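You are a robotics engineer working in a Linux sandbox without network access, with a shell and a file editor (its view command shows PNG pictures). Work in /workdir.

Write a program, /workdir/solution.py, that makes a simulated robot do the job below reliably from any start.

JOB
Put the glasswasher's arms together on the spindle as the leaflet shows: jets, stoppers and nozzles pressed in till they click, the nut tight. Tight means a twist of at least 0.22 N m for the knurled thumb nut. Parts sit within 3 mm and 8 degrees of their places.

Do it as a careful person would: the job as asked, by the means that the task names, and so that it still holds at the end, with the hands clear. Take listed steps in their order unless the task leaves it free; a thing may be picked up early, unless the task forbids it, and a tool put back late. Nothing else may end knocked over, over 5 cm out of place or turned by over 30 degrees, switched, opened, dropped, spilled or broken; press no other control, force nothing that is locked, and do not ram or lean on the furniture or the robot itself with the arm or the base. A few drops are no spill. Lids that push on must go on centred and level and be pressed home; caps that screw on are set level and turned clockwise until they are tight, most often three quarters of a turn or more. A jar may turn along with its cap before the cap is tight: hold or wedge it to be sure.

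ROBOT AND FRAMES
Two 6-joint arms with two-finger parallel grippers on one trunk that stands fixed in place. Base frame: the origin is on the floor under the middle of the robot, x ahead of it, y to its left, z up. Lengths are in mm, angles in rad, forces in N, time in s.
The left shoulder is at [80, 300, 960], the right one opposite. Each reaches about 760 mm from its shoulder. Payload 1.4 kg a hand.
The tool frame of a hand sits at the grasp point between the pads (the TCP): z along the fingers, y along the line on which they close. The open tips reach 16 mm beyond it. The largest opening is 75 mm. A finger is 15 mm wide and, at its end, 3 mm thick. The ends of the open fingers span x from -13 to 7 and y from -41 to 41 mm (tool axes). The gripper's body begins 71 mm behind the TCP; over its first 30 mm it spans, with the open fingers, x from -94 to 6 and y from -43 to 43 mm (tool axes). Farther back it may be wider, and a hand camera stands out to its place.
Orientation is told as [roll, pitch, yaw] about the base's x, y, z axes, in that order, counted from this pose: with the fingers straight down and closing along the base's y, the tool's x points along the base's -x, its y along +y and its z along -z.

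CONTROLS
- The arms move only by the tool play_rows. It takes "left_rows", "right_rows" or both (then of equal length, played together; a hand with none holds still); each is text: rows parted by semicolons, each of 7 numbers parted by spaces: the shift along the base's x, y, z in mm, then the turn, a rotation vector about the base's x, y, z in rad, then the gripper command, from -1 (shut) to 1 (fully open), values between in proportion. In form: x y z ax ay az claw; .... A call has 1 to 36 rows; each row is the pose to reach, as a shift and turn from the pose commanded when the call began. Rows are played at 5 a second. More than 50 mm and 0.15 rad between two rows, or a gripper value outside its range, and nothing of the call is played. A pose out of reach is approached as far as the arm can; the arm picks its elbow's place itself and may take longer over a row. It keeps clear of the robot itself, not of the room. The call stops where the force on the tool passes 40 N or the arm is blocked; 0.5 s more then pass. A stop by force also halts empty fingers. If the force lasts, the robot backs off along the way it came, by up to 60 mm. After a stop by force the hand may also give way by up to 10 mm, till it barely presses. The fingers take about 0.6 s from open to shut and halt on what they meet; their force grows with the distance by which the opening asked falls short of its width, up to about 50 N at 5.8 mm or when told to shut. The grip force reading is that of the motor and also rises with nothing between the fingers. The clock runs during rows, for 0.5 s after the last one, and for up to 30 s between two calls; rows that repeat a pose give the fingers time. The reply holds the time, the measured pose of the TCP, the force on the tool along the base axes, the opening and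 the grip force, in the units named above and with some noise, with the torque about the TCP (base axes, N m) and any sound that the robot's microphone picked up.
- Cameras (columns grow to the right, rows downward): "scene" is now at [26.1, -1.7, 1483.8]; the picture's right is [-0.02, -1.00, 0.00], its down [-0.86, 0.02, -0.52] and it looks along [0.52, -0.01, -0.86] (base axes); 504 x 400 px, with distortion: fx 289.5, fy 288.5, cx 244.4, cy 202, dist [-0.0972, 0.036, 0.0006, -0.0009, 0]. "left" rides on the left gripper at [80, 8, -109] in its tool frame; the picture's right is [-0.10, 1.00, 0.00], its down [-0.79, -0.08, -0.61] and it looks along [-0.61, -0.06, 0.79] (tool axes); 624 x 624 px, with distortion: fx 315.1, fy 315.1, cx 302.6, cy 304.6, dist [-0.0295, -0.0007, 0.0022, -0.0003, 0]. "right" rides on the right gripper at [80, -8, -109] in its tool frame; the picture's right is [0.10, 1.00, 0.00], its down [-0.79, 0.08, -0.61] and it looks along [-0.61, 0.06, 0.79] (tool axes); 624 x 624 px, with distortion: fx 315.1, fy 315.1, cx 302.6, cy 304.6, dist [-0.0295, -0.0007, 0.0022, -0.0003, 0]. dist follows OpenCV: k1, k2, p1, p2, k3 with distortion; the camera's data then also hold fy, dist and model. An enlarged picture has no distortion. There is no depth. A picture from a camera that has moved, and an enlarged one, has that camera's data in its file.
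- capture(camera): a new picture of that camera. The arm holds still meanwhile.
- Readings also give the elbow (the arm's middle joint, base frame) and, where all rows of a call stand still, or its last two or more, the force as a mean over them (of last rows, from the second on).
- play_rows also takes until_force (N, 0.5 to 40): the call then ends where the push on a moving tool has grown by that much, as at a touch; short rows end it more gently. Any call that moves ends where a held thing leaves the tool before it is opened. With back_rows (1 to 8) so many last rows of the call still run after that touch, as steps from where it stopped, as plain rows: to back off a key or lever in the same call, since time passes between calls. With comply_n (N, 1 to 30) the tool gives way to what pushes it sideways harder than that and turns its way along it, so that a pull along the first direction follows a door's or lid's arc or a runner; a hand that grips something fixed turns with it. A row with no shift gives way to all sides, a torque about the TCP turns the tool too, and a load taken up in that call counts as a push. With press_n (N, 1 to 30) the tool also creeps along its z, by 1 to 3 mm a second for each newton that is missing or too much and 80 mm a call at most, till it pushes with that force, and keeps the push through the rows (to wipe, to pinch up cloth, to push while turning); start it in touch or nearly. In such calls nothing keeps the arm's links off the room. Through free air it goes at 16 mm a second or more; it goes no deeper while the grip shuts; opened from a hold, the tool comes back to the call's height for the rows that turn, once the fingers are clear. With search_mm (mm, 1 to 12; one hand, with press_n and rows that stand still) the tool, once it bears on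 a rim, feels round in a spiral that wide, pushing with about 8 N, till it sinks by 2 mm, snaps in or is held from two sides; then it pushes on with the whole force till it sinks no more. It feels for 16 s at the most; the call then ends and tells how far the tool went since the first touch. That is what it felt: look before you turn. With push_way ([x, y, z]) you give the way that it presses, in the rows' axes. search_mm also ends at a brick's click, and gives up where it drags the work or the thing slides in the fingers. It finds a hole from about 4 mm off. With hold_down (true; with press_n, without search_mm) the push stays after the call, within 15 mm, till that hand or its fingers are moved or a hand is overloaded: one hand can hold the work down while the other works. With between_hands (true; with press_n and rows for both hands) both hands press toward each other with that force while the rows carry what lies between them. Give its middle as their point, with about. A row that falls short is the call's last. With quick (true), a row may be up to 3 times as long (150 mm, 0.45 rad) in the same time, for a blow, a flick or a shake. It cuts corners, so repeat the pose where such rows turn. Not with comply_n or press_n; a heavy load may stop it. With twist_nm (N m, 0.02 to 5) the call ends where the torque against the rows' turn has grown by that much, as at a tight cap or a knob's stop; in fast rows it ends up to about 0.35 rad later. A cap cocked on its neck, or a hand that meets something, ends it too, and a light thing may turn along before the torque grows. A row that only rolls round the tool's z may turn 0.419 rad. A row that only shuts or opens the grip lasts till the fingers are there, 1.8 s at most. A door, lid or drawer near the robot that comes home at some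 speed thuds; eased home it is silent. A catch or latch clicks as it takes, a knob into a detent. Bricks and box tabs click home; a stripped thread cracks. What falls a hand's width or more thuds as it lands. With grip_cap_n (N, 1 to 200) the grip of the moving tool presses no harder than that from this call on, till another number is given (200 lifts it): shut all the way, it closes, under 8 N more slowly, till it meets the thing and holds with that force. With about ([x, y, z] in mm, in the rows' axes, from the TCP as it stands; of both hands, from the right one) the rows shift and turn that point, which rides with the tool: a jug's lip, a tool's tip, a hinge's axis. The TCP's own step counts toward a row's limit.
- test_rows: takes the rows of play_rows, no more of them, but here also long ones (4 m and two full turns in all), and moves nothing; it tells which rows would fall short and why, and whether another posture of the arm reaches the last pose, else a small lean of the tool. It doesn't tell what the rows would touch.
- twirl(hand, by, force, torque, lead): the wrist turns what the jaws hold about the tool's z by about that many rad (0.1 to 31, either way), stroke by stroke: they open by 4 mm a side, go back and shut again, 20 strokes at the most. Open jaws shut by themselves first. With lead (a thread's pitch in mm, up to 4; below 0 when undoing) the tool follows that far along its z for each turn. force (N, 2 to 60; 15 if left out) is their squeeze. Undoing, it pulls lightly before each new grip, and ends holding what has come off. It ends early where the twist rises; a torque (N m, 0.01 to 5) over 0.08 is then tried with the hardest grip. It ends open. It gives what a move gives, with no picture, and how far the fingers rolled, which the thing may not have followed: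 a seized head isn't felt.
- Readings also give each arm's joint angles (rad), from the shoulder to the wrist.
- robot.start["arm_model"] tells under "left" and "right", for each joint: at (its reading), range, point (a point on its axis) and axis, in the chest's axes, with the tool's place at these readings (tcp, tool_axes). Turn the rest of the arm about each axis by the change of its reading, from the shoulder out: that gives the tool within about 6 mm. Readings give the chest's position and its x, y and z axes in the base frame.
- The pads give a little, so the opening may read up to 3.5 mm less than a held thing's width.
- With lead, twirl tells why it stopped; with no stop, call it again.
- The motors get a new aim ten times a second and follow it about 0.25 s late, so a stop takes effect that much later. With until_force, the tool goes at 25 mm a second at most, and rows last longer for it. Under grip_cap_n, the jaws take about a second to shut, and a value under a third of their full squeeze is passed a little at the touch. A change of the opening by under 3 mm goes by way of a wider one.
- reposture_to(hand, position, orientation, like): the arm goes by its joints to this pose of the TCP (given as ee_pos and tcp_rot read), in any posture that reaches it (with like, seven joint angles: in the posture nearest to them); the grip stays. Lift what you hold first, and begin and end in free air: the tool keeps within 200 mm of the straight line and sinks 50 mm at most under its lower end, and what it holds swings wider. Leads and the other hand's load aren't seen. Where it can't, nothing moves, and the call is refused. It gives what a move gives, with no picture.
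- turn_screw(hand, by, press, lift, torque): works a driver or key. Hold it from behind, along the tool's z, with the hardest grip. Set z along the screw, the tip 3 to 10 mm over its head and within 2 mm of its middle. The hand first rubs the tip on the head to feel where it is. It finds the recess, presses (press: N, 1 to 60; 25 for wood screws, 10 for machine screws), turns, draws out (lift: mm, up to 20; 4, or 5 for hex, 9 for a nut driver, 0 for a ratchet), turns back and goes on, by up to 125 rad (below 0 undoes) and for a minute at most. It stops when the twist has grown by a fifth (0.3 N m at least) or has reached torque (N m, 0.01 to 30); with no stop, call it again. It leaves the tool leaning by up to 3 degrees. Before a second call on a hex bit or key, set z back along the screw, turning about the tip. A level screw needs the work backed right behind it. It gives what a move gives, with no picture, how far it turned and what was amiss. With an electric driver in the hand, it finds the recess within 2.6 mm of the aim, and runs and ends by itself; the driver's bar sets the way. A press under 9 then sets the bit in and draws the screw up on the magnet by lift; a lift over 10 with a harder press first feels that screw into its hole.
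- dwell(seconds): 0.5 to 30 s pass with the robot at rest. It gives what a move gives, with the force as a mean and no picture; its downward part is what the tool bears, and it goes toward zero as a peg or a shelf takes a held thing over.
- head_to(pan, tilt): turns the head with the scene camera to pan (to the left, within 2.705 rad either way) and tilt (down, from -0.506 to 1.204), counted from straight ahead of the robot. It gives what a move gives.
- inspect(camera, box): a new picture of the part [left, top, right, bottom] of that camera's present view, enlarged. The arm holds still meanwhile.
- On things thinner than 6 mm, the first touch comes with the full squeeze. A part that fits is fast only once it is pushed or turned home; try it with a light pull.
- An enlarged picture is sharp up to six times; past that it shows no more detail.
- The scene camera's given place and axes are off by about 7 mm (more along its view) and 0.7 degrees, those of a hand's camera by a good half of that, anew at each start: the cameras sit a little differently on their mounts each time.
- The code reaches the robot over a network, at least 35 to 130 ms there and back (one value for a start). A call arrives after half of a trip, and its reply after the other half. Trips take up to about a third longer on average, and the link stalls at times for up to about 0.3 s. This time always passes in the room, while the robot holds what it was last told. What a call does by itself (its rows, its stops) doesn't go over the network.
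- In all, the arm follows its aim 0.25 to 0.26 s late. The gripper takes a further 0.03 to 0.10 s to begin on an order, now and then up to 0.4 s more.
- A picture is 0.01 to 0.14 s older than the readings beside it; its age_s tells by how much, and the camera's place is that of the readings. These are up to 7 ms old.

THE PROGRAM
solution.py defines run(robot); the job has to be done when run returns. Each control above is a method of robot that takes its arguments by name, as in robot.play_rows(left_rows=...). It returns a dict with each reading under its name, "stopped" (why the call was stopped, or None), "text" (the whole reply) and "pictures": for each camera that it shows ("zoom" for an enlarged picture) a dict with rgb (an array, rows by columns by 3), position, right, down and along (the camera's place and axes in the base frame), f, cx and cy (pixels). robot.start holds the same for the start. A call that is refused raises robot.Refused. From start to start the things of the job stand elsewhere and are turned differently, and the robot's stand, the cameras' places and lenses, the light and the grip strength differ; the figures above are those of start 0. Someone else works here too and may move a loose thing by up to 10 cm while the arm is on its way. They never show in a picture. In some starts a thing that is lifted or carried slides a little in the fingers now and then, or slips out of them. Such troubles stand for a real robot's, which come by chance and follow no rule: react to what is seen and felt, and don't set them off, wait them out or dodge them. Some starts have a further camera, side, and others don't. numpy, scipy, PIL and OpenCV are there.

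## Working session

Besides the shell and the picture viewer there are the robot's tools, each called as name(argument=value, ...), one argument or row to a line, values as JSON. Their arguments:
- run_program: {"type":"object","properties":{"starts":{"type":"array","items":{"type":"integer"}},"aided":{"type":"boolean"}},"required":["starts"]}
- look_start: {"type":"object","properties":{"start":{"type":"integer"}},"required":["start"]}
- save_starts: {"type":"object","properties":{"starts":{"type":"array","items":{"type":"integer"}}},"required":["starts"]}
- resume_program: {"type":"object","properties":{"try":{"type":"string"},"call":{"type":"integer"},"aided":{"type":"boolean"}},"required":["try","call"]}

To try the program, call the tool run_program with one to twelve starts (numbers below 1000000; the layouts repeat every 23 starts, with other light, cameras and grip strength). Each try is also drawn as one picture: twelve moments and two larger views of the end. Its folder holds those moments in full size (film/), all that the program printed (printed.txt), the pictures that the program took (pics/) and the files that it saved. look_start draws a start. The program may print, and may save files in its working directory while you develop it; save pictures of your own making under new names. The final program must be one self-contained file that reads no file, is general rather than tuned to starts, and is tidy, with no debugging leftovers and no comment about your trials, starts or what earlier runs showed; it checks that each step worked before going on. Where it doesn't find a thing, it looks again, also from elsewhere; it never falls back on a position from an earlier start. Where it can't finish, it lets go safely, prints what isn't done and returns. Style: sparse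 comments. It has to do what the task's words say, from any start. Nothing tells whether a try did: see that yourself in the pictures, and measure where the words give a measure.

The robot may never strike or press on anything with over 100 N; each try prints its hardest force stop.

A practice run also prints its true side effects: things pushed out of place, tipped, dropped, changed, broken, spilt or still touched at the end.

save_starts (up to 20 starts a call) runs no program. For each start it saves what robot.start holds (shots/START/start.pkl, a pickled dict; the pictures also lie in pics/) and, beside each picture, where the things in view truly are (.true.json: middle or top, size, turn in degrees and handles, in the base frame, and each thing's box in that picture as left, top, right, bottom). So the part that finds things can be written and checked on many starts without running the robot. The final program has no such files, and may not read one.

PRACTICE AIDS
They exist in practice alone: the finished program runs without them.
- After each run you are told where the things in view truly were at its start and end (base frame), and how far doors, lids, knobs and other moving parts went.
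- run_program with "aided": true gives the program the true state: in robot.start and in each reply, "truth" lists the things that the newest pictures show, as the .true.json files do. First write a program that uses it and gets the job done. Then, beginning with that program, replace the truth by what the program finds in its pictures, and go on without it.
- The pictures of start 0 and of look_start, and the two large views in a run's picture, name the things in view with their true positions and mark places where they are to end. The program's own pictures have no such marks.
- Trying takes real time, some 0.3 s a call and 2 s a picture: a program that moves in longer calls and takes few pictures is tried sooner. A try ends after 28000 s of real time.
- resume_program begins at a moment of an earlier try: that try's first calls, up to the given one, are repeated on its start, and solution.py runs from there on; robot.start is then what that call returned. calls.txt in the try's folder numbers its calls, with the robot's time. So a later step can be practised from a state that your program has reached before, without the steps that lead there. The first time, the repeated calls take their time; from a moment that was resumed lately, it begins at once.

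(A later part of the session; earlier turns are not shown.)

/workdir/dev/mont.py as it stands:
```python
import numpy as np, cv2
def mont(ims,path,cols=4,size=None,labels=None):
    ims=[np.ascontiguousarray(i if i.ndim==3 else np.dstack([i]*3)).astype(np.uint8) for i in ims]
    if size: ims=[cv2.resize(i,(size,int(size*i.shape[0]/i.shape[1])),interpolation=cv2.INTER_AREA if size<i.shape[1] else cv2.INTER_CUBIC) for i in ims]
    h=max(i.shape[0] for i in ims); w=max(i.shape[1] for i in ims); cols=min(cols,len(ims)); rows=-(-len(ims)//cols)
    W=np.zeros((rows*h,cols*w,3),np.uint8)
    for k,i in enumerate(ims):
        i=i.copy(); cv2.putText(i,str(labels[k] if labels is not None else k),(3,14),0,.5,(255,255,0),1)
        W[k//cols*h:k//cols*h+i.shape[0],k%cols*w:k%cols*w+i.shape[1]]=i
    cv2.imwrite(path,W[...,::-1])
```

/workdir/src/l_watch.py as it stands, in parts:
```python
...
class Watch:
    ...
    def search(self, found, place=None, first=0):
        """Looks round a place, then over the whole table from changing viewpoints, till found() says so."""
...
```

```bash
cd /workdir && for d in runs/040_start* runs/043_start* runs/044_start*; do echo "$d $(grep -a -A1 'entered nut' $d/log.txt | sed -E 's/^\[[^]]*\]//; s/T\[[^]]*\]//' | tr '\n' ' ' | tr -s ' ') | $(grep -a 'stroke done' $d/log.txt | tail -1 | sed -E 's/^\[[^]]*\]//')"; done | cut -c6-230
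```

```text
040_start10  entered nut left h-30 l29 0 0 push [-0.76 0.96 -4.73] twist -51.43 [ 3.89 -3.06 2.08] F [-1.96 0.98 3.59]  |  stroke done 80.50 height 1.42 turns 5.97 True
040_start12  entered nut right h30 l29 0 0 twist [-1.69 -1.28 -6.29] twist -34.29 [-0.78 -0.24 -0.28] F [-4.41 -4.07 1.29]  |  stroke done 92.00 height 1.06 turns 6.01 True
040_start13  entered nut right h30 l29 0 0 push [-0.8 -0.33 -3.73] twist -60.00 [-0.84 -0.33 1.32] F [-4.84 -3.65 0.7 ]  |  stroke done 101.25 height 1.86 turns 5.91 True
040_start14  entered nut right h30 l20 0 0 nudge [-0.69 -0.85 -5.07] twist -42.86 [-0.22 0.54 1.46] F [2.64 1.33 7.39]  |  stroke done 123.75 height 0.71 turns 5.97 True
040_start15  entered nut left h-30 l28 -1.20 0 nudge [-0.19 -0.05 -3.81] twist -51.43 [0.68 1.1 0.06] F [-4.93 1.41 1.12]  |  stroke done 70.91 height 0.79 turns 5.97 True
040_start16  entered nut right h30 l21 0 0 push [-0.51 -0.64 -5.1 ] twist -60.00 [-1.41 0.74 0.71] F [-4.75 -2.9 0.26]  |  stroke done 34.62 height 1.39 turns 5.93 True
040_start18  entered nut right h30 l20 0 0 nudge [-0.62 -0.4 -4.72] twist -42.86 [0.75 1.51 1.4 ] F [0.6 0.05 3.4 ]  |  stroke done 123.75 height 1.51 turns 5.97 True
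040_start19  entered nut right h30 l28 0 0 nudge [-0.97 -0.56 -5.38] twist -60.00 [-1.38 0.84 0.54] F [-2.57 -2.06 1.88]  |  stroke done 101.25 height 0.90 turns 5.91 True
040_start3  entered nut right h31 l41 -2.40 0 push [-1.33 -0.42 -4.77] twist -34.29 [-2.32 1.76 0.08] F [-5.07 -3.52 1.99]  |  stroke done 70.00 height 1.60 turns 6.03 True
040_start6  entered nut right h30 l20 0 0 nudge [-0.13 0.14 -5.31] twist -51.43 [3.2 1.4 1.59] F [-2.82 -2.26 2.78]  |  stroke done 112.50 height 1.93 turns 5.94 True
040_start7  entered nut right h30 l28 0 0 nudge [-0.53 -0.82 -5.73] twist -34.29 [-0.84 -0.62 0.32] F [-4.17 -3.54 1.57]  |  stroke done 66.00 height 1.00 turns 5.99 True
040_start8  entered nut left h-30 l29 0 0 push [-1.28 0.45 -6.18] twist -42.86 [ 2.1 -1.22 1.67] F [-0.25 -0.61 0.12]  |  stroke done 80.50 height 1.88 turns 5.97 True
043_start101  entered nut right h15 l21 0 0 push [-0.18 0.06 -5.31] twist -60.00 [0.02 0.3 0.31] F [-4.54 -1.95 1.03]  |  stroke done 119.23 height 1.32 turns 5.93 True
043_start43  entered nut right h30 l39 -1.20 0 push [-0.75 -0.12 -4.78] twist -60.00 [-0.01 1.72 0.95] F [-3.85 -2.86 1.61]  |  stroke done 22.73 height 1.25 turns 5.98 True
043_start44  entered nut right h29 l29 0 0 push [-0.97 -0.8 -6.25] twist -60.00 [-0.59 0.09 -0.1 ] F [-4.18 -3.61 0.94]  |  stroke done 111.54 height 0.98 turns 5.95 True
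043_start45  entered nut left h-30 l29 0 0 push [-1.59 1.12 -4.41] twist -51.43 [-0.35 2.28 0.84] F [-6.25 1.71 1.15]  |  stroke done 112.50 height 1.93 turns 5.94 True
043_start46  entered nut right h30 l29 0 0 twist [-2.12 -0.9 -5.83] twist -51.43 [-0.95 -0.2 0.97] F [-5.35 -3.67 1.67]  |  stroke done 22.73 height 1.83 turns 5.98 True
043_start47  entered nut left h-29 l29 0 0 push [-0.46 0.88 -5.67] twist -51.43 [ 0.4 -0.78 0.15] F [-4.32 1.28 1.17]  |  stroke done 112.50 height 1.22 turns 5.94 True
043_start48  entered nut right h30 l29 0 0 push [-0.72 -0.6 -6.04] twist -51.43 [-1.31 0.78 0.43] F [-4.73 -3.28 0.94]  |  stroke done 34.09 height 0.48 turns 6.00 True
043_start50  entered nut right h30 l29 0 0 push [-1.6 -1.29 -5.56] twist -60.00 [-0.41 1.65 0.76] F [-4.07 -3.86 0.33]  |  stroke done 112.50 height 1.77 turns 5.94 True
043_start51  entered nut right h15 l10 0 0 push [-0.95 -0.42 -8.57] twist -60.00 [-0.56 0.92 -6.7 ] F [-2.49 -0.2 -1.13]  |  stroke done 170.00 height 0 turns 2.36 False
043_start57  entered nut right h30 l36 0 0 nudge [-1.28 -0.88 -4.09] twist -51.43 [-0.39 2.24 0.76] F [-2.57 -2.67 1.52]  |  stroke done 46.67 height 1.94 turns 5.96 True
043_start63  entered nut right h30 l39 -1.20 0 push [-1.21 -0.92 -5.84] twist -51.43 [-1.49 3.31 0.37] F [-3.66 -3.36 1.46]  |  stroke done 69.00 height 0.58 turns 5.94 True
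043_start95  entered nut right h30 l46 -2.40 0 push [-0.93 -0.75 -6.9 ] twist -42.86 [-2.51 1.71 -1.6 ] F [-4.14 -3.65 1.86]  |  stroke done 70.00 height 1.26 turns 6.03 True
044_start74  entered nut right h15 l28 0 0 push [-1.46 -0.34 -4.63] twist -60.00 [0.02 1.75 0.68] F [-2.26 -0.68 2.74]  |  stroke done 90.67 height 1.93 turns 5.92 True
044_start75  entered nut right h30 l28 0 0 nudge [-0.66 0.36 -5.04] twist -60.00 [0.93 0.95 0.42] F [-3.14 -3.19 1.1 ]  |  stroke done 112.50 height 1.76 turns 5.94 True
044_start76  entered nut right h30 l29 0 0 push [-0.41 -0.07 -4.74] twist -34.29 [-1.26 0.15 0.81] F [-3.69 -2.95 1.39]  |  stroke done 80.50 height 1.76 turns 5.97 True
044_start77  entered nut left h-30 l29 0 0 push [-0.59 0.28 -5.67] twist -42.86 [-0.67 0.41 -5.33] F [-1.68 -0.14 -2.1 ]  | 
044_start79  entered nut left h-30 l28 0 0 nudge [-0.07 -0.65 -4.28] twist -42.86 [0.92 0.02 0.28] F [-3.11 1.46 1.15]  |  stroke done 103.50 height 0.61 turns 6.04 True
044_start81  entered nut right h30 l27 0 0 nudge [-0.76 -0.63 -5.7 ] twist -34.29 [-0.64 0.16 0.14] F [-3.79 -3.8 0.48]  |  stroke done 80.50 height 1.12 turns 5.97 True
044_start82  entered nut right h30 l28 0 0 nudge [-0.02 -0.51 -4.36] twist -60.00 [0.94 1.17 0.38] F [-3.55 -3.29 0.92]  |  stroke done 101.25 height 2.12 turns 5.91 True
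044_start83  entered nut right h30 l28 0 0 nudge [ 0.05 0.2 -3.96] twist -60.00 [-0.02 1.06 0.75] F [-2.75 -2.36 0.5 ]  |  stroke done 112.50 height 0.98 turns 5.94 True
044_start84  entered nut left h-30 l29 0 0 push [-1.61 0.86 -5.04] twist -51.43 [-1.47 0.59 0.58] F [-5.28 0.87 0.94]  |  stroke done 59.09 height 2.24 turns 5.94 True
044_start85  entered nut right h30 l20 0 0 nudge [ 0.28 -0.23 -3.74] twist -60.00 [-0.27 0.95 1.64] F [-4.18 -2.48 1.51]  |  stroke done 34.62 height 1.83 turns 5.93 True
044_start87  entered nut right h30 l29 0 0 push [-0.39 -0.06 -6.01] twist -60.00 [ 0.74 0.87 -0.2 ] F [-3.33 -3.22 0.36]  |  stroke done 101.25 height 1.02 turns 5.91 True
044_start88  entered nut right h30 l28 0 0 nudge [-0.3 0.37 -4.34] twist -60.00 [-1.08 1.31 0.07] F [-3.1 -2.98 1.72]  |  stroke done 112.50 height 1.02 turns 5.94 True
```

```bash
cd /workdir && dev/seg.sh 044_start85 838 868 | grep -av "line_up\|  stage" | cut -c1-200; cat dev/seg.sh dev/multi.py
```

```text
[841] measure nozzle@[365. 149.7 740.] yaw-0.0 tilt0.1 0.95 [0.73 -1. -0.12] [-0.01 -0.02 0.] True 154
[842] stage 0.55 [1.24 -0.64 1.65]
[843] stage 0.20 [-0.13 0.15 0.25]
[844] stage 0 [-0.47 -0.53 -0.34]
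[844] at grasp [-0.47 -0.53 -0.34] [-0.17 0.12 -0.04]
[845] measure nozzle@[365.7 148.7 739.9] yaw0.0 tilt0.1 0.80 [-2.47 1.5 -0.18] [0. 0.01 0.] True 164
[846] closed 12.50 53.20 width 14.00
[848] hold nozzle 0.86 [0.35 0.14 0.22] [-1.91 1.22 -0.04]
[848] carry T[652.2 -100. 863.5] h15 l47 drop 0.00
[850] hold nozzle 0.85 [0.02 0.47 0.13] [0.52 0.9 0.08]
[851] lower 20 [0.57 -0.44 22.28] [0.34 0. -0.01] F [0.47 -0.16 1.06]
[852] lower 13 [0.08 0.16 13.69] [0.34 0. 0.06] F [0.43 0.04 1.33]
[853] hold nozzle 0.86 [0.17 0.05 -0.43] [-0.03 0.17 0.]
[853] aim 0.72 [-0.21 0.32 -0.45]
[855] swung 0 0 [-0.25 -0.45 -1.27] F [-4.3 -1.2 1.8]
[856] {'stopped': 'stopped in row 5 (right hand): the force on the tool passed its limit at 40 N (the readings are from after the 
[856] pushed nudge [-1.53 -0.93 -1.59] F [-1.3 -1.3 1.2]
[859] pushed push [-1.45 -0.9 -1.63] F [2.48 1.19 3.6]
[860] twist -30.00 [-1.84 0.29 1.54] F [-5.72 -3.11 3.85]
[860] entered nozzle right T[648.3 -95.6 865.8] h-15 l48 0 0 None [-2.22 0.16 -3.46]
[861] push 5 [-2.42 0.21 2.01] [-7.87 -2.57 6.22]
[862] push 9 [-2.82 0.83 -0.78] [-4.52 -0.61 10.44]
[863] {'heard': 'snap'}
[863] push 14 [-5.1 1.19 -6.11] [1.08 1.12 11.83]
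[867] protrusion nozzle 0.78 0.78 [0. 0.18 1.09] clicked True
[868] END left 0 [] wall 39.31 MB 257
#!/bin/bash
# seg.sh RUN_START lo hi [egrep pattern]
awk -F'[][ ]' -v a=$2 -v b=$3 '$2>=a && $2<=b' /workdir/runs/$1/log.txt | sed -E "s/ t[0-9]* c[0-9]*\]/]/; s/reply (play_rows|reposture_to|dwell) //; s/ +/ /g; s/\[ /[/g; s/ \]/]/g; s/~+\^+//" | grep -aE "${4:-.}" | cut -c1-${W:-130}
# multi.py RUN size start:call[:tag] ...
import glob,cv2,sys
sys.path.insert(0,'/workdir/dev')
from mont import mont
run=sys.argv[1]; size=int(sys.argv[2]); fs=[]; labels=[]
for w in sys.argv[3:]:
    s,n,*tag=w.split(':'); g=sorted(glob.glob(f'/workdir/runs/{run}_start{s}/dbg/{int(n):04d}*{tag[0] if tag else ""}*'))
    if g: fs.append(g[-1]); labels.append('')
    else: print('none',w)
mont([cv2.imread(f)[...,::-1] for f in fs],'/tmp/m.png',cols=1600//size,size=size,labels=labels)
```

```bash
cd /workdir && W=200 dev/seg.sh 044_start77 498 537 | grep -av "line_up"; python3 dev/multi.py 044 530 77:498:hold 77:505:hold 77:510:hold 77:540 77:652 77:680; ls runs/044_start77/dbg | awk -F_ '$1>=498 && $1<540' | tr '\n' ' '; cat src/i_finding.py
```

```text
[498] hold nut 0.84 [0.11 0.11 0.26] [0. -0.07 -0.01]
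[498] aim 0.98 [0.81 0.24 0.39]
[500] swung 0 0 [-0.38 -0.45 1.09] F [-0.3 -0.6 0.5]
[501] pushed nudge [-0.59 0.28 -5.67] F [5.36 -3.57 0.86]
[501] entered nut left T[536.4 44. 887.2] h-30 l29 0 0 push [-0.59 0.28 -5.67]
[503] twist -42.86 [-0.67 0.41 -5.33] F [-1.68 -0.14 -2.1]
[503] !! trouble Trouble('the nut does not take the thread') 
[503] !! recover Trouble the nut does not take the thread
[505] carry T[367.9 180.9 762.5] h-15 l29 drop 0.00
[506] {'stopped': 'stopped in row 11 (left hand): the force on the tool passed its limit at 40 N (the readings are from after the stop); the commanded pose is now the measured one', 'stopped in row 11
[506] !! trouble Trouble('stopped on the way') 
[506] !! recover Trouble stopped on the way
[510] carry T[367.9 180.9 762.5] h-15 l29 drop 0.00
[511] {'stopped': 'stopped in row 6 (left hand): the held thing left the tool; the commanded pose is now the measured one', 'stopped in row 6 (left hand)': 'the held thing left the tool; the commanded
[511] !! trouble Missing(<<run_path>.Thing object at 0x7f758a0bb070>) stopped = self.send(aims[1:] + aims[-1:] * rest, **options)
[511] !! recover Missing nut@[511.1 71.2 894.7] yaw-59.0 tilt23.5
[537] review nut@[350.1 466.3 757.4] yaw-7.4 tilt90.1 0.56 lacking []
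[537] relay nut@[350.1 466.3 757.4] yaw-7.4 tilt90.1 T[375. 180. 740.] h-0 l-180 3.85
[537] grip left nut@[350.1 466.3 757.4] yaw-7.4 tilt90.1 T[329.5 467.1 766.] h-2 l52 open 49.60 lift [0. 0. 40.] False
none 77:505:hold
none 77:510:hold
0498_17_hold.jpg 0498_18_aim.jpg 

class Overhead:
    """What several pictures agree on, seen from above."""

    CELL = 2.5

    def __init__(self, pictures, low=(230, -800), high=(880, 720)):
        self.pictures = pictures
        self.xs, self.ys = (np.arange(a, b, self.CELL) for a, b in zip(low, high))
        self.grid = np.stack(np.broadcast_arrays(self.xs[:, None], self.ys, TABLE), -1)

    def colours(self, heights, names, hiding=()):
        """For each colour, how much the places at these heights show of it."""
        points = self.grid.copy()
        points[..., 2] = heights
        total, weights = np.zeros((len(names),) + points.shape[:2]), np.full(points.shape[:2], 1e-4)
        for picture in self.pictures:
            pixels = picture.project(points)
            rays = picture.eye - points
            seen = picture.shows(pixels) & (picture.local(points)[..., 2] > 40)
            seen &= sample(covered(picture, hiding, 3), pixels) == 0
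            weight = rays[seen][:, 2] / norm(rays[seen]) ** 2
            rgb = sample(picture.rgb, pixels)[seen]
            weights[seen] += weight
            for layer, name in zip(total, names):
                layer[seen] += weight * likeness(rgb, name, picture.white)
        return dict(zip(names, (total / weights).astype(np.float32)))

    def stencil(self, kind, yaw):
        """Positive on a thing's footprint and negative in a band round it."""
        half = int((kind.radius + 20) / self.CELL)
        inside = np.zeros((2 * half + 1,) * 2, np.uint8)
        solids = [box((0, 45), kind.half[1] * vec(-1, 1), (0, 1), None)] if kind is LEAFLET else kind.solids[:2]
        for solid in solids:
            corners = apply(level((0, 0, 0), yaw), solid.points)[:, 1::-1] / self.CELL + half
            cv2.fillConvexPoly(inside, cv2.convexHull((corners * 8).round().astype(np.int32)), 1, shift=3)
        distance = cv2.distanceTransform(1 - inside, cv2.DIST_L2, 3) * self.CELL
        band = (distance > 4) & (distance < 15)
        if kind is LEAFLET:
            band[half + 12:] = False
        return (inside / inside.sum() - band / band.sum()).astype(np.float32)

    def places(self, kind, layer, count):
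        """The likeliest places of a kind of thing, best first, as level poses."""
        span = {STAND: 90, RACK: 90, LEAFLET: 24}.get(kind, 0 if kind.round else 90)
        yaws = np.arange(-span, span + 1, 3) * DEG
        best, best_yaw = np.full(layer.shape, -1., np.float32), np.zeros(layer.shape)
        for yaw in yaws:
            score = cv2.filter2D(layer, -1, self.stencil(kind, yaw), borderType=cv2.BORDER_CONSTANT)
            best_yaw[score > best] = yaw
            best = np.maximum(best, score)
        if kind.round:
            best[remoteness(self.grid) > 745] = -1
        peaks = np.argwhere((best == ndimage.maximum_filter(best, 7 if kind.round else 15)) & (best > .12))
        peaks = sorted(map(tuple, peaks), key=lambda cell: -best[cell])[:count]
        return [(level(self.grid[cell], best_yaw[cell]), best[cell]) for cell in peaks]


def slack(kind, pose, shift, height=.7):
    """How far a thing may lie from this pose of rest: shift, then turn."""
    if not kind.round:
        return vec(shift, shift, height, height / 200, height / 200, .05)
    if abs(pose[2, 2]) < .7:
        return vec(shift, shift, height, .06, .06, .3)
    tilt = .1 if pose[2, 3] > TABLE + 9 and pose[2, 2] > 0 else .01
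    return vec(shift, shift, height + 10 * tilt, tilt, tilt, .001)


def rests(kind, place, scene):
    """The poses in which a round part may rest near a place, the usual ones first."""
    under = scene.ground(place[None])[0]
    grounds = sorted(set(scene.ground(place + circle(9, 0))) | {under}, key=lambda ground: abs(ground - under))
    feet = [np.r_[place[:2], ground] for ground in grounds]
    poses = [level(foot - kind.stem * UP) for foot in feet if kind.stem and foot[2] > TABLE + 10]
    poses += [level(foot) for foot in feet]
    if kind.stem or kind is NUT:
        poses.append(flipped(kind, level(feet[0])))
    if kind is not BUSH:
        poses += [resting(kind, feet[0], yaw, np.pi / 2) for yaw in np.arange(0, 180 if kind is SLEEVE else 360, 36) * DEG]
    return poses


def tumbles(kind, place, scene):
    """The poses in which an arm may lie along a level pose: any side up, on the table or propped on other things."""
    foot, yaw = np.r_[apply(place, kind.centre)[:2], TABLE], yaw_of(place)
    poses = [resting(kind, foot, yaw, roll=roll * DEG) for roll in (0, 180, 90, -90)]

    def propped(pitch):
        pose = resting(kind, foot, yaw, pitch)
        points = apply(pose, np.linspace((-kind.half[0], 0, 8), (kind.half[0], 0, 8), 60))
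        lift = next((lift for lift in range(0, 110, 4) if scene.clearance(points + lift * UP, table=False) > 6), 110)
        return pose[2, 3] + lift, pitch, lift

    _, pitch, lift = min(map(propped, np.arange(-30, 31, 3) * DEG))
    if pitch or lift:
        poses += [resting(kind, foot + lift * UP, yaw, pitch, roll * DEG) for roll in (0, 180, 90, -90)]
    return poses


def filling(views, kind, pose):
    """Share of the thing's silhouettes that has its colour."""
    points = apply(pose, kind.centre + .7 * (kind.skin[kind.skin[:, 2] > kind.waist[0]] - kind.centre))
    if kind is NUT:
        points = apply(pose, circle(12, kind.height))
    shares = []
    for picture, hiding in views:
        pixels = picture.project(points)
        keep = picture.shows(pixels) & in_sight(picture, points, hiding)
        if keep.any():
            shares.append(likeness(sample(picture.rgb, pixels[keep][None]), kind.colour, picture.white).mean())
    return np.mean(shares) if shares else 0.


def face_checked(picture, pose):
    """The nut's pose, turned over if need be: one face is plain, the other bears the collar."""
    ray = unit(apply(pose, NUT.centre) - picture.eye)
    facing, body = ray @ pose[:3, 2], NUT.solids[0]
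    face = (body.low if facing > 0 else body.high)[2]
    spokes = apply(pose, np.stack([circle(radius, face) for radius in np.arange(9, 15, .5)], 1))
    steps = np.abs(np.diff(np.log(sample(picture.rgb, picture.project(spokes)).mean(-1) + 20)))
    if abs(facing) < .3 or (np.median(steps.max(1)) > .18) == (facing > 0):
        return pose
    over = pose @ frame(turn([np.pi, 0, 0]), 2 * body.centre)
    note("  nut is the other way up")  #dev
    return moved(over, ray * (apply(pose, NUT.centre) - apply(over, NUT.centre))[2] / min(ray[2], -.3))


def identify_long(kind, place, scene, pictures, height):
    views = scene.views(pictures, apply(place, kind.centre), kind.radius * .7, 8)
    best = fit_pose(views, kind.solids, place, slack(kind, place, 8, height), (9, 6, 4, 2, 1.5))[:2]
    if kind in PARTS and best[1] < .56 and height < 3:
        spread = vec(8, 8, 8, 0, 0, 0) * np.eye(6)
        spread[3:, 3:] = level((0, 0, 0), yaw_of(place))[:3, :3] * vec(.25, .06, .06)
        for start in tumbles(kind, place, scene):
            pose, share, _ = fit_pose(views, kind.solids, start, spread @ spread.T, (12, 8, 5, 3, 2, 1.5), kind.centre)
            note("  tumble", Thing(kind, start), "->", Thing(kind, pose), share)  #dev
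            if pose[2, 3] < TABLE + 4 and tilt_of(pose) < 20 * DEG:
                start = level(np.r_[pose[:2, 3], TABLE], yaw_of(pose))
                pose, share, _ = fit_pose(views, kind.solids, start, slack(kind, start, 8, height), (4, 2, 1.5))
            share -= .2 * norm(gap(pose, start)[3:])
            if share > best[1] + .02:
                best = pose, share
    return best


def identify(kind, place, scene, pictures, height=.7):
    """The pose of rest near a place that best fits the pictures, and how well it does."""
    if not kind.round:
        return identify_long(kind, place, scene, pictures, height)
    middle = apply(place, kind.centre)
    views = scene.views(pictures, np.r_[middle[:2], scene.ground(middle[None])[0] + kind.height / 2], kind.radius + 3)
    best, best_share = place, 0.
    for start in rests(kind, middle, scene):
        if best_share > .8 and abs(start[2, 2]) < .7 <= abs(best[2, 2]):
            break
        spread = slack(kind, start, 4, height)
        pose, share, _ = fit_pose(views, kind.solids, start, spread, (5, 3, 1.5), kind.centre)
        share -= .01 * ((apply(pose, kind.centre) - apply(start, kind.centre))[2] / spread[2]) ** 2
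        share -= .04 * (start[2, 2] < .7)
        if share > best_share and filling(views, kind, pose) > .4:
            best, best_share = pose, share
        elif best_share == 0 and abs(start[2, 2]) < .7 and filling(views, kind, pose) < .2:
            break
    return best, best_share


def find_things(scene, overhead, kinds, height=.7):
    """Adds to the scene what it lacks of these kinds, as far as the pictures show it."""
    def add(kind, layer):
        missing = kind.count - len(scene.of(kind))
        found = []
        for place, score in overhead.places(kind, layer, missing + 2 + 2 * kind.round):
            if kind is LEAFLET:
                place = place @ LEAFLET_LEAN
            elif any(thing.distance(place[None, :3, 3] + {RACK: 24, STAND: 14}.get(thing.kind, 10) * UP)[0] < 2
                     for thing in scene.things if kind.round or thing.kind is not STAND):
                continue
            pose, share = identify(kind, place, scene, overhead.pictures, height)
            found.append((share + score / 2, share, Thing(kind, pose)))
            if sum(share > .5 for _, share, _ in found) >= missing:
                break
        for _, share, thing in sorted(found, key=lambda entry: -entry[0]):
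            apart = all(norm(thing.middle - other.middle) > 12 for other in scene.things)
            least = .42 if kind.colour in ("grey", "white", "black") else .25
            if share > least and apart and len(scene.of(kind)) < kind.count:
                thing.share = share  #dev
                scene.things.append(thing)

    def hiding(supports):
        return [(thing.kind.solids if supports or thing.kind not in (STAND, RACK) else thing.kind.solids[2:], thing.pose)
                for thing in scene.things]

    lacking = [kind for kind in kinds if len(scene.of(kind)) < kind.count]
    for kind in lacking:
        if not kind.round:
            for top in {STAND: [5], RACK: [20], LEAFLET: [5]}.get(kind, [16, 40, 70] if height < 3 else [16]):
                if not scene.of(kind):
                    add(kind, overhead.colours(TABLE + top, [kind.colour], hiding(top < 30))[kind.colour])
    for kind in lacking:
        if kind.round:
            heights = scene.ground(overhead.grid) + (17 if kind is NUT else 11)
            add(kind, overhead.colours(heights, [kind.colour], hiding(kind in (NUT, BUSH)))[kind.colour])


def levelling(scene):
    """The change of frame that sets the things' feet on a level table."""
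    feet = np.array([thing.pose[:3, 3] for thing in scene.things
                     if thing.upright and thing.kind not in (LEAFLET, PLATFORM)])
    ground = np.array([TABLE if not thing.kind.round else scene.ground(thing.pose[None, :3, 3])[0]
                       for thing in scene.things if thing.upright and thing.kind not in (LEAFLET, PLATFORM)])
    centre = feet.mean(0)
    basis, off = np.c_[np.ones(len(feet)), (feet - centre)[:, :2]], feet[:, 2] - ground
    plane = vec(np.median(off), 0, 0)
    for tolerance in (4, 2, 1, 1):
        weights = 4 * (ground < TABLE + 10) / (1 + ((basis @ plane - off) / tolerance) ** 2) ** 2
        plane = np.linalg.solve(basis.T * weights @ basis + np.diag([1e-3, 4e4, 4e4]), basis.T @ (weights * off))
    rotation = tip_onto(unit(vec(-plane[1], -plane[2], 1)), UP)
    return frame(rotation, centre - rotation @ centre - plane[0] * UP)
```

```bash
cd /workdir && python3 - <<'E'
import glob,re,collections,numpy as np
S=collections.defaultdict(list); M=collections.defaultdict(list)
for f in glob.glob('runs/04[034]_start*/log.txt'):
    for l in open(f,errors='ignore'):
        m=re.search(r'\] found ([a-z ]+)@.*tilt([\d.]+) ([\d.]+)$',l)
        if m: S[m[1]].append(float(m[3]))
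        m=re.search(r'^\[(\d+) .*\] measure ([a-z ]+)@.*tilt([\d.]+) ([\d.]+) \[',l)
        if m and not('044_start77' in f and int(m[1])>503) and '043_start51' not in f: M[m[2]].append(float(m[4]))
for k,v in S.items(): print('survey',k,len(v),np.percentile(v,[0,5,25,50,100]).round(2))
for k,v in M.items(): print('measure',k,len(v),np.percentile(v,[0,1,5,25,50]).round(2))
E
grep -ah "\] review " runs/04[0134]_start*/log.txt | sed -E 's/^\[[^]]*\]//' | grep -a "@" | grep -av "review nut" | cut -c1-140 | head -40
```

```text
survey stand 36 [0.66 0.68 0.69 0.69 0.72]
survey rack 36 [0.85 0.87 0.9  0.92 0.96]
survey leaflet 35 [0.51 0.52 0.58 0.62 0.71]
survey wash arm 36 [0.76 0.8  0.85 0.86 0.91]
survey rinse arm 36 [0.56 0.59 0.62 0.66 0.74]
survey blue jet 144 [0.64 0.72 0.79 0.84 0.91]
survey yellow jet 72 [0.68 0.75 0.81 0.84 0.93]
survey nozzle 144 [0.57 0.71 0.77 0.82 0.91]
survey sleeve 36 [0.8  0.81 0.85 0.88 0.94]
survey bush 72 [0.71 0.76 0.82 0.85 0.95]
survey nut 36 [0.71 0.74 0.77 0.8  0.86]
survey stopper 72 [0.63 0.67 0.72 0.77 0.88]
measure bush 224 [0.14 0.44 0.65 0.74 0.79]
measure blue jet 463 [0.02 0.64 0.73 0.91 0.96]
measure stopper 223 [0.   0.31 0.62 0.76 0.83]
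measure wash arm 113 [0.5  0.5  0.53 0.59 0.66]
measure yellow jet 239 [0.   0.47 0.72 0.86 0.92]
measure sleeve 115 [0.22 0.41 0.71 0.81 0.85]
measure rinse arm 141 [0.52 0.56 0.62 0.67 0.7 ]
measure nut 684 [0.7  0.72 0.74 0.79 0.84]
measure nozzle 514 [0.   0.25 0.68 0.84 0.91]
 review nozzle@[ 429.7 -139.   747.4] yaw178.9 tilt90.2 0.60 lacking []
 review stopper@[350.3 -85.9 749.9] yaw-29.3 tilt88.9 0.66 lacking []
 review yellow jet@[503.2  11.  752.7] yaw-50.5 tilt89.9 0.53 lacking []
 review rinse arm@[556.8 295.9 739.5] yaw3.4 tilt0.2 0.60 lacking []
 review nozzle@[ 699.4 -258.5  739.1] yaw-0.0 tilt0.0 0.81 lacking []
 review bush@[480.3 302.  740.1] yaw0.0 tilt0.1 0.85 lacking []
 review blue jet@[497.5 112.7 748. ] yaw30.8 tilt89.9 0.61 lacking []
 review blue jet@[ 437.1 -504.7  747.3] yaw-35.0 tilt89.1 0.67 lacking []
 review yellow jet@[ 413.6 -186.4  747.7] yaw-160.9 tilt90.0 0.64 lacking []
 review nozzle@[590.8 -92.4 751.3] yaw-153.2 tilt90.5 0.62 lacking []
 review nozzle@[588.5 -86.3 751.7] yaw9.8 tilt89.6 0.70 lacking []
 review nozzle@[578.6 -47.3 748.1] yaw157.0 tilt90.8 0.66 lacking []
 review rinse arm@[593.7 214.6 739.5] yaw-1.9 tilt0.1 0.66 lacking []
 review nozzle@[ 407.4 -315.   739.8] yaw-0.0 tilt0.0 0.79 lacking []
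 review sleeve@[599.  373.5 740.4] yaw0.0 tilt0.1 0.83 lacking []
 review nozzle@[458.4 -52.9 747. ] yaw-171.5 tilt90.6 0.50 lacking []
 review rinse arm@[386.4 241.  739.2] yaw9.2 tilt0.2 0.62 lacking []
 review rinse arm@[399.1  49.9 740.4] yaw12.4 tilt0.8 0.61 lacking []
 review blue jet@[ 638.4 -179.1  739.8] yaw-0.0 tilt0.0 0.63 lacking []
 review blue jet@[ 628.5 -171.7  752.3] yaw177.0 tilt89.2 0.68 lacking []
 review blue jet@[ 670.1 -205.4  748. ] yaw-70.0 tilt90.0 0.75 lacking []
 review blue jet@[ 660.4 -200.1  748.3] yaw-162.9 tilt89.9 0.67 lacking []
 review blue jet@[ 652.7 -212.7  747.9] yaw-178.7 tilt90.2 0.64 lacking []
 review nozzle@[527.7 -53.9 745.5] yaw0.0 tilt0.0 0.78 lacking []
 review nozzle@[416.6 134.7 747.2] yaw110.8 tilt90.1 0.52 lacking []
 review nozzle@[ 409.9 -130.3  746.8] yaw150.0 tilt89.9 0.50 lacking []
 review rinse arm@[701.3 377.2 738.9] yaw72.7 tilt0.2 0.55 lacking []
 review yellow jet@[ 536.3 -489.8  748.1] yaw-43.2 tilt90.7 0.83 lacking []
 review rinse arm@[441.1 139.3 739.5] yaw-1.5 tilt0.1 0.61 lacking []
 review blue jet@[528.5  88.  752.4] yaw18.3 tilt90.0 0.69 lacking []
 review stopper@[656.8 -30.6 750.8] yaw35.9 tilt89.8 0.62 lacking []
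 review stopper@[701.2 -15.4 758.8] yaw-0.0 tilt180.0 0.59 lacking []
 review stopper@[682.4 -35.5 749.8] yaw-33.5 tilt89.5 0.67 lacking []
 review nozzle@[ 544.3 -168.7  766.1] yaw-0.0 tilt180.0 0.72 lacking []
 review leaflet@[751.9 -31.7 742. ] yaw8.9 tilt29.9 0.54 lacking []
 review stopper@[ 360.  -145.2  740. ] yaw-0.0 tilt0.0 0.74 lacking []
 review blue jet@[479.9 -94.  744.7] yaw0.0 tilt0.0 0.68 lacking []
 review blue jet@[358.3  28.9 748.7] yaw-179.7 tilt90.2 0.54 lacking []
 review bush@[520.5 153.6 740. ] yaw-0.0 tilt0.0 0.78 lacking []
```

View /tmp/m.png

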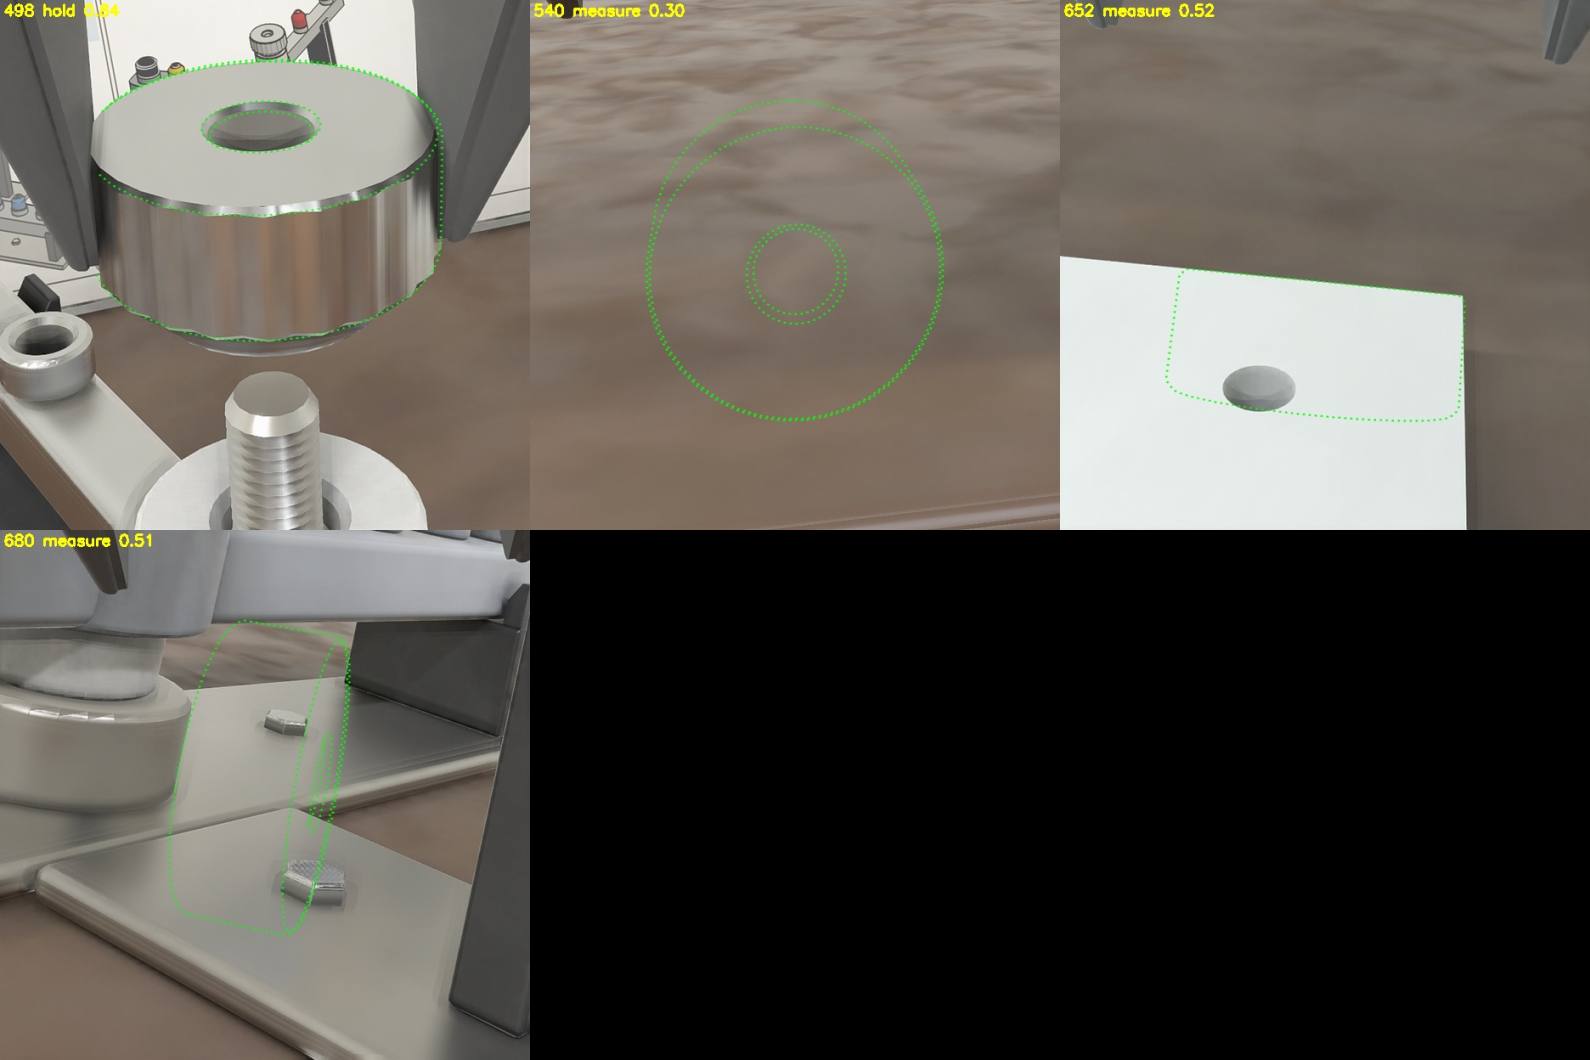

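```bash
cd /workdir && sed -n 499,512p runs/044_start77/calls.txt | cut -c1-260; cat src/e_edges.py | sed -n 60,211p; cat src/h_scene.py
```

```text
499 963.7 s play_rows
500 965.9 s play_rows
501 967.7 s play_rows
502 969.8 s play_rows
503 973.2 s play_rows
504 974.8 s play_rows
505 977.3 s play_rows
506 980.2 s play_rows
507 981.1 s reposture_to
508 982.2 s dwell
509 983.8 s play_rows
510 986.1 s play_rows
511 988.1 s play_rows
512 989.0 s reposture_to
        for r, z, x, y in solid.rims + solid.fine_rims * (picture.f > 600):
            ring = apply(back, circle(r, z, x, y))
            if eye[2] - z > max(5, .08 * norm(ring[0])) and ring[:, 2].min() > 25:
                curves.append((ring, ""))
        for number, (corners, colour) in enumerate(curves):
            points, ways = resample(picture, corners, spacing)
            points, ways = apply(camera, points), ways @ camera[:3, :3].T
            pixels = picture.project(apply(pose, points))
            keep = picture.shows(pixels, 6)
            if picture.blocked is not None:
                keep &= sample(picture.blocked, pixels[None])[0] == 0
            if number == 1 and picture.f > 600:  # the near side of a bore lies behind its lip
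                rays = unit(eye - points)
                keep &= (rays * unit((points - solid.centre) * [1, 1, 0])).sum(1) < rays[:, 2]
            found.append((points[keep], ways[keep], np.full(keep.sum(), colour, object), np.full(keep.sum(), solid)))
    if not found:
        return np.zeros((0, 3)), np.zeros((0, 3)), np.zeros(0, object)
    points, ways, colours, owners = map(np.concatenate, zip(*found))
    keep = in_sight(picture, apply(pose, points), hidden_by)
    for solid in solids:
        keep &= (owners == solid) | (solid.crossing(eye, points) > np.where(colours == solid.colour, 1e9, 1.002))
    return points[keep], ways[keep], colours[keep]


def in_sight(picture, points, hidden_by):
    keep = np.ones(len(points), bool)
    for solids, pose in hidden_by:
        back = inverse(pose)
        eye, local = apply(back, picture.eye), apply(back, points)
        for solid in solids:
            keep &= solid.crossing(eye, local) > 1
    return keep


def find_edges(picture, points, ways, colours, reach):
    """Looks across each edge for the likeliest step: its pixel, the normal and its strength."""
    pixels = picture.project(points)
    along = unit(picture.project(points + .2 * ways) - pixels)
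    normals = np.c_[along[:, 1], -along[:, 0]]
    step = max(.5, reach / 20)
    sheen = int(.7 * picture.f / picture.local(points)[:, 2].mean() / step)  # a glossy thing pales toward its outline
    offsets = np.arange(-reach - (8 + sheen) * step, reach + 8.1 * step, step)
    lines = pixels[:, None] + offsets[:, None] * normals[:, None]
    profile = np.mean([sample(picture.rgb, lines + k * along[:, None]) for k in (-1.5, 0, 1.5)], 0, np.float32)
    slope = ndimage.gaussian_filter1d(profile, max(.8 / step, 1.), axis=1, order=1)
    strength = norm(slope) / step
    weight = np.sqrt(strength / (profile.mean(-1) + 30))
    for colour in set(colours) - {""}:
        rows = colours == colour
        inside = ndimage.uniform_filter1d(likeness(profile[rows], colour, picture.white), 3, axis=1)
        contrast = [np.roll(inside, within, 1) - np.roll(inside, -4, 1) for within in (4, 4 + sheen)]
        weight[rows] *= .15 + np.maximum(np.maximum(contrast[0], .8 * contrast[1]), 0)
    if picture.blocked is not None:
        weight *= sample(picture.blocked, lines) == 0
    peak = (strength >= np.roll(strength, 1, 1)) & (strength > np.roll(strength, -1, 1)) & (np.abs(offsets) <= reach)
    score = weight * peak * np.exp(-.5 * (offsets / reach) ** 2)
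    best = np.clip(score.argmax(1), 1, len(offsets) - 2)
    rows = np.arange(len(best))
    a, b, c = (strength[rows, best + k] for k in (-1, 0, 1))
    shift = offsets[best] + step * np.clip(.5 * (a - c) / np.minimum(a - 2 * b + c, -1e-6), -.5, .5)
    return pixels + shift[:, None] * normals, normals, smooth_step(score[rows, best], .03, .16)


def fit_pose(views, solids, pose, spread, reaches, pivot=(0, 0, 0), prior=None):
    """Fits a thing's pose to its edges in several pictures.

    views holds (picture, what hides it) pairs, spread the prior's deviations (shift of the pivot, then
    turn), and reaches the search widths in mm. Returns the pose, the share of its edges that are seen
    where they belong, and the covariance.
    """
    prior = pose if prior is None else prior
    spread = np.asarray(spread, float)
    stiffness = np.linalg.inv(spread) if spread.ndim == 2 else np.diag(spread ** -2.)
    hinge = frame(position=pivot)
    share, hessian = 0., stiffness
    for reach in reaches:
        edges = []
        for picture, hidden_by in views:
            scale = picture.f / max(picture.local(apply(pose, pivot))[2], 60)
            points, ways, colours = outline(picture, solids, pose, hidden_by)
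            if len(points) > 5:
                width = max(reach * scale, 2.)
                found = find_edges(picture, apply(pose, points), ways @ pose[:3, :3].T, colours, width)
                edges.append((picture, points, width, max(1., .3 * scale), *found))
        if not edges:
            return pose, 0., np.linalg.inv(stiffness)
        for softness in (.6, .35, .25, .2):
            centre = apply(pose, pivot)
            hessian, gradient = stiffness.copy(), stiffness @ gap(pose @ hinge, prior @ hinge)
            good = total = 0
            for picture, points, width, near, pixels, normals, strength in edges:
                world = apply(pose, points)
                local = picture.local(world)
                miss = ((picture.project(world) - pixels) * normals).sum(1)
                slope = np.c_[normals, -(normals * local[:, :2]).sum(1) / local[:, 2]] * (picture.f / local[:, 2:])
                slope = slope @ picture.pose[:3, :3].T
                jacobian = np.c_[slope, np.cross(world - centre, slope)]
                weight = strength / (1 + (miss / max(softness * width, .6 * near)) ** 2) ** 2
                weight /= (.5 * near) ** 2 * (4 + len(points) / 25)
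                hessian += jacobian.T * weight @ jacobian
                gradient += jacobian.T @ (weight * miss)
                good, total = good + strength @ np.exp(-.8 * (miss / near) ** 2), total + len(points)
            step = -np.linalg.solve(hessian, gradient)
            pose = moved(pose @ hinge, step[:3], step[3:]) @ inverse(hinge)
            share = good / total
    return pose, share, np.linalg.inv(hessian)


def likely_poses(view, solids, pose, spread, pivot, count=4):
    """The distinct few poses round this one whose edges best meet the picture's, sought from coarse to fine."""
    picture, centre, hinge = view[0], apply(pose, pivot), frame(position=pivot)
    points, ways, _ = outline(picture, solids, pose, view[1], 11.)
    if len(points) < 10:
        return []
    points, scale = apply(pose, points), picture.f / picture.local(centre)[2]
    x, y = unit(picture.project(points + .2 * ways @ pose[:3, :3].T) - picture.project(points)).T[..., None]
    image, random, seeds = np.log(picture.rgb + np.float32(30)), np.random.default_rng(0), np.zeros((1, 6))
    for blur, scatter, kept in ((1.2, 1., 16), (.7, .25, 12), (.4, .1, count)):
        blur = max(blur * scale, 2)
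        slopes = [cv2.Sobel(cv2.GaussianBlur(image, (0, 0), blur), -1, *order, scale=blur / 4) for order in ((1, 0), (0, 1))]
        sizes = np.resize(seeds, (1200, 6)) + scatter * random.normal(size=(1200, 6))
        offsets = sizes @ spread.T
        turns = Rotation.from_rotvec(offsets[:, 3:]).as_matrix()
        pixels = picture.project((points - centre) @ turns.swapaxes(1, 2) + centre + offsets[:, None, :3])
        right, down = (sample(slope, pixels) for slope in slopes)
        steps = np.maximum(norm(right * y - down * x) - 2 * norm(right * x + down * y), 0) * picture.shows(pixels)
        scores = (steps / (steps + .1)).mean(1) * (1 - .01 * (sizes ** 2).sum(1))
        seeds = np.zeros((kept, 6))
        for seed in seeds:
            seed[:] = sizes[scores.argmax()]
            scores[norm(pixels - pixels[scores.argmax()]).mean(1) < max(2 * blur, 1.5 * scale)] = -1
    return [moved(pose @ hinge, *np.split(spread @ seed, 2)) @ inverse(hinge) for seed in seeds]


def close_fit(view, solids, pose, spread, pivot, depth=1.5):
    """Fits a pose in a close-up: from the expected one and, unless that fits well, from others round it.

    The apparent size tells the distance only to within depth, so the expected pose has its say in that.
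    """
    spread = np.diag(spread) if np.ndim(spread) == 1 else spread
    ray, covariance = unit(apply(pose, pivot) - view[0].eye), spread @ spread.T
    weights = np.linalg.solve(covariance[:3, :3], ray)
    covariance[:3, :3] += 2 * depth ** 2 * np.outer(ray, ray)
    best, share, _ = fit_pose([view], solids, pose, covariance, (1.2, .8, .6), pivot)
    for start in likely_poses(view, solids, pose, 1.3 * spread, pivot) if share < .82 else ():
        found = fit_pose([view], solids, start, covariance, (2.2, 1.3, .8, .6), pivot, pose)
        if found[1] > share + .03:
            best, share, _ = found
        if share > .7:
            break
    shift = apply(best, pivot) - apply(pose, pivot)
    return moved(best, -ray * (shift @ weights) / (ray @ weights + depth ** -2)), share


class Thing:
    def __init__(self, kind, pose):
        self.kind, self.pose = kind, pose
        self.fitted = False

    @property
    def middle(self):
        return apply(self.pose, self.kind.centre)

    @property
    def top(self):
        return np.r_[self.middle[:2], apply(self.pose, self.kind.skin)[:, 2].max()]

    @property
    def upright(self):
        return tilt_of(self.pose) < 25 * DEG

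    def distance(self, points, within=30.):
        """Each point's distance from the thing, exact only up to within."""
        local = apply(inverse(self.pose), points)
        result = np.full(len(points), within)
        near = np.flatnonzero((np.abs(local - self.kind.centre) < self.kind.half + within).all(1))
        if len(near):
            local = local[near]
            low, high = local.min(0) - within, local.max(0) + within
            for solid in self.kind.solids:
                if (solid.low < high).all() and (solid.high > low).all():
                    result[near] = np.minimum(result[near], solid.distance(local))
        return result


class Scene:
    """What is known of the things on the table."""

    def __init__(self, things=None):
        self.things = [Thing(PLATFORM, np.eye(4))] if things is None else things

    def of(self, *kinds):
        return [thing for thing in self.things if thing.kind in kinds]

    def loose(self, *kinds):
        return [thing for thing in self.of(*kinds or PARTS) if not thing.fitted]

    def without(self, *things):
        return Scene([thing for thing in self.things if thing not in things])

    def plus(self, *things):
        return Scene(self.things + list(things))

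    def ground(self, points):
        """Height of the table, the stand's plates or the rack under each point."""
        height = np.full(points.shape[:-1], TABLE)
        for thing in self.of(STAND, RACK):
            local = apply(inverse(thing.pose), points)[..., :2]
            for solid in thing.kind.solids[:2]:
                height[(np.abs(local) < solid.high[:2]).all(-1)] = TABLE + solid.high[2]
        return height

    def clearance(self, points, berth=0., within=15., table=True):
        """The least distance of these points from the table and the things, less their berth."""
        gaps = np.minimum(points[:, 2] - TABLE, within) if table else np.full(len(points), within)
        low, high = points.min(0), points.max(0)
        for thing in self.things:
            centre = apply(thing.pose, thing.kind.centre)
            reach = np.abs(thing.pose[:3, :3]) @ thing.kind.half + within
            if (centre - reach < high).all() and (centre + reach > low).all():
                gaps = np.minimum(gaps, thing.distance(points, within))
        return (gaps - berth).min()

    def views(self, pictures, point, radius, most=6):
        """The nearest pictures that show this place, each with what may stand in the way."""
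        views = []
        for picture in sorted(pictures, key=lambda p: norm(p.eye - point)):
            depth = picture.local(point)[2]
            if depth < 40 or not picture.shows(picture.project(point), 8 - max(radius - 25, 0) * picture.f / depth):
                continue
            hiding = [(gripper(picture.opening)[:-2], picture.tool)]
            ray = np.linspace(picture.eye, point, 60)
            hiding += [(thing.kind.solids, thing.pose) for thing in self.things
                       if thing.distance(ray, radius + 6).min() < radius + 5]
            around = point + vec((0, 0, 4), (.6, 0, 0), (-.6, 0, 0), (0, .6, 0), (0, -.6, 0)) * [radius, radius, 1]
            if in_sight(picture, around, hiding).sum() >= 3:
                views.append((picture, hiding))
            if len(views) == most:
                break
        return views
```

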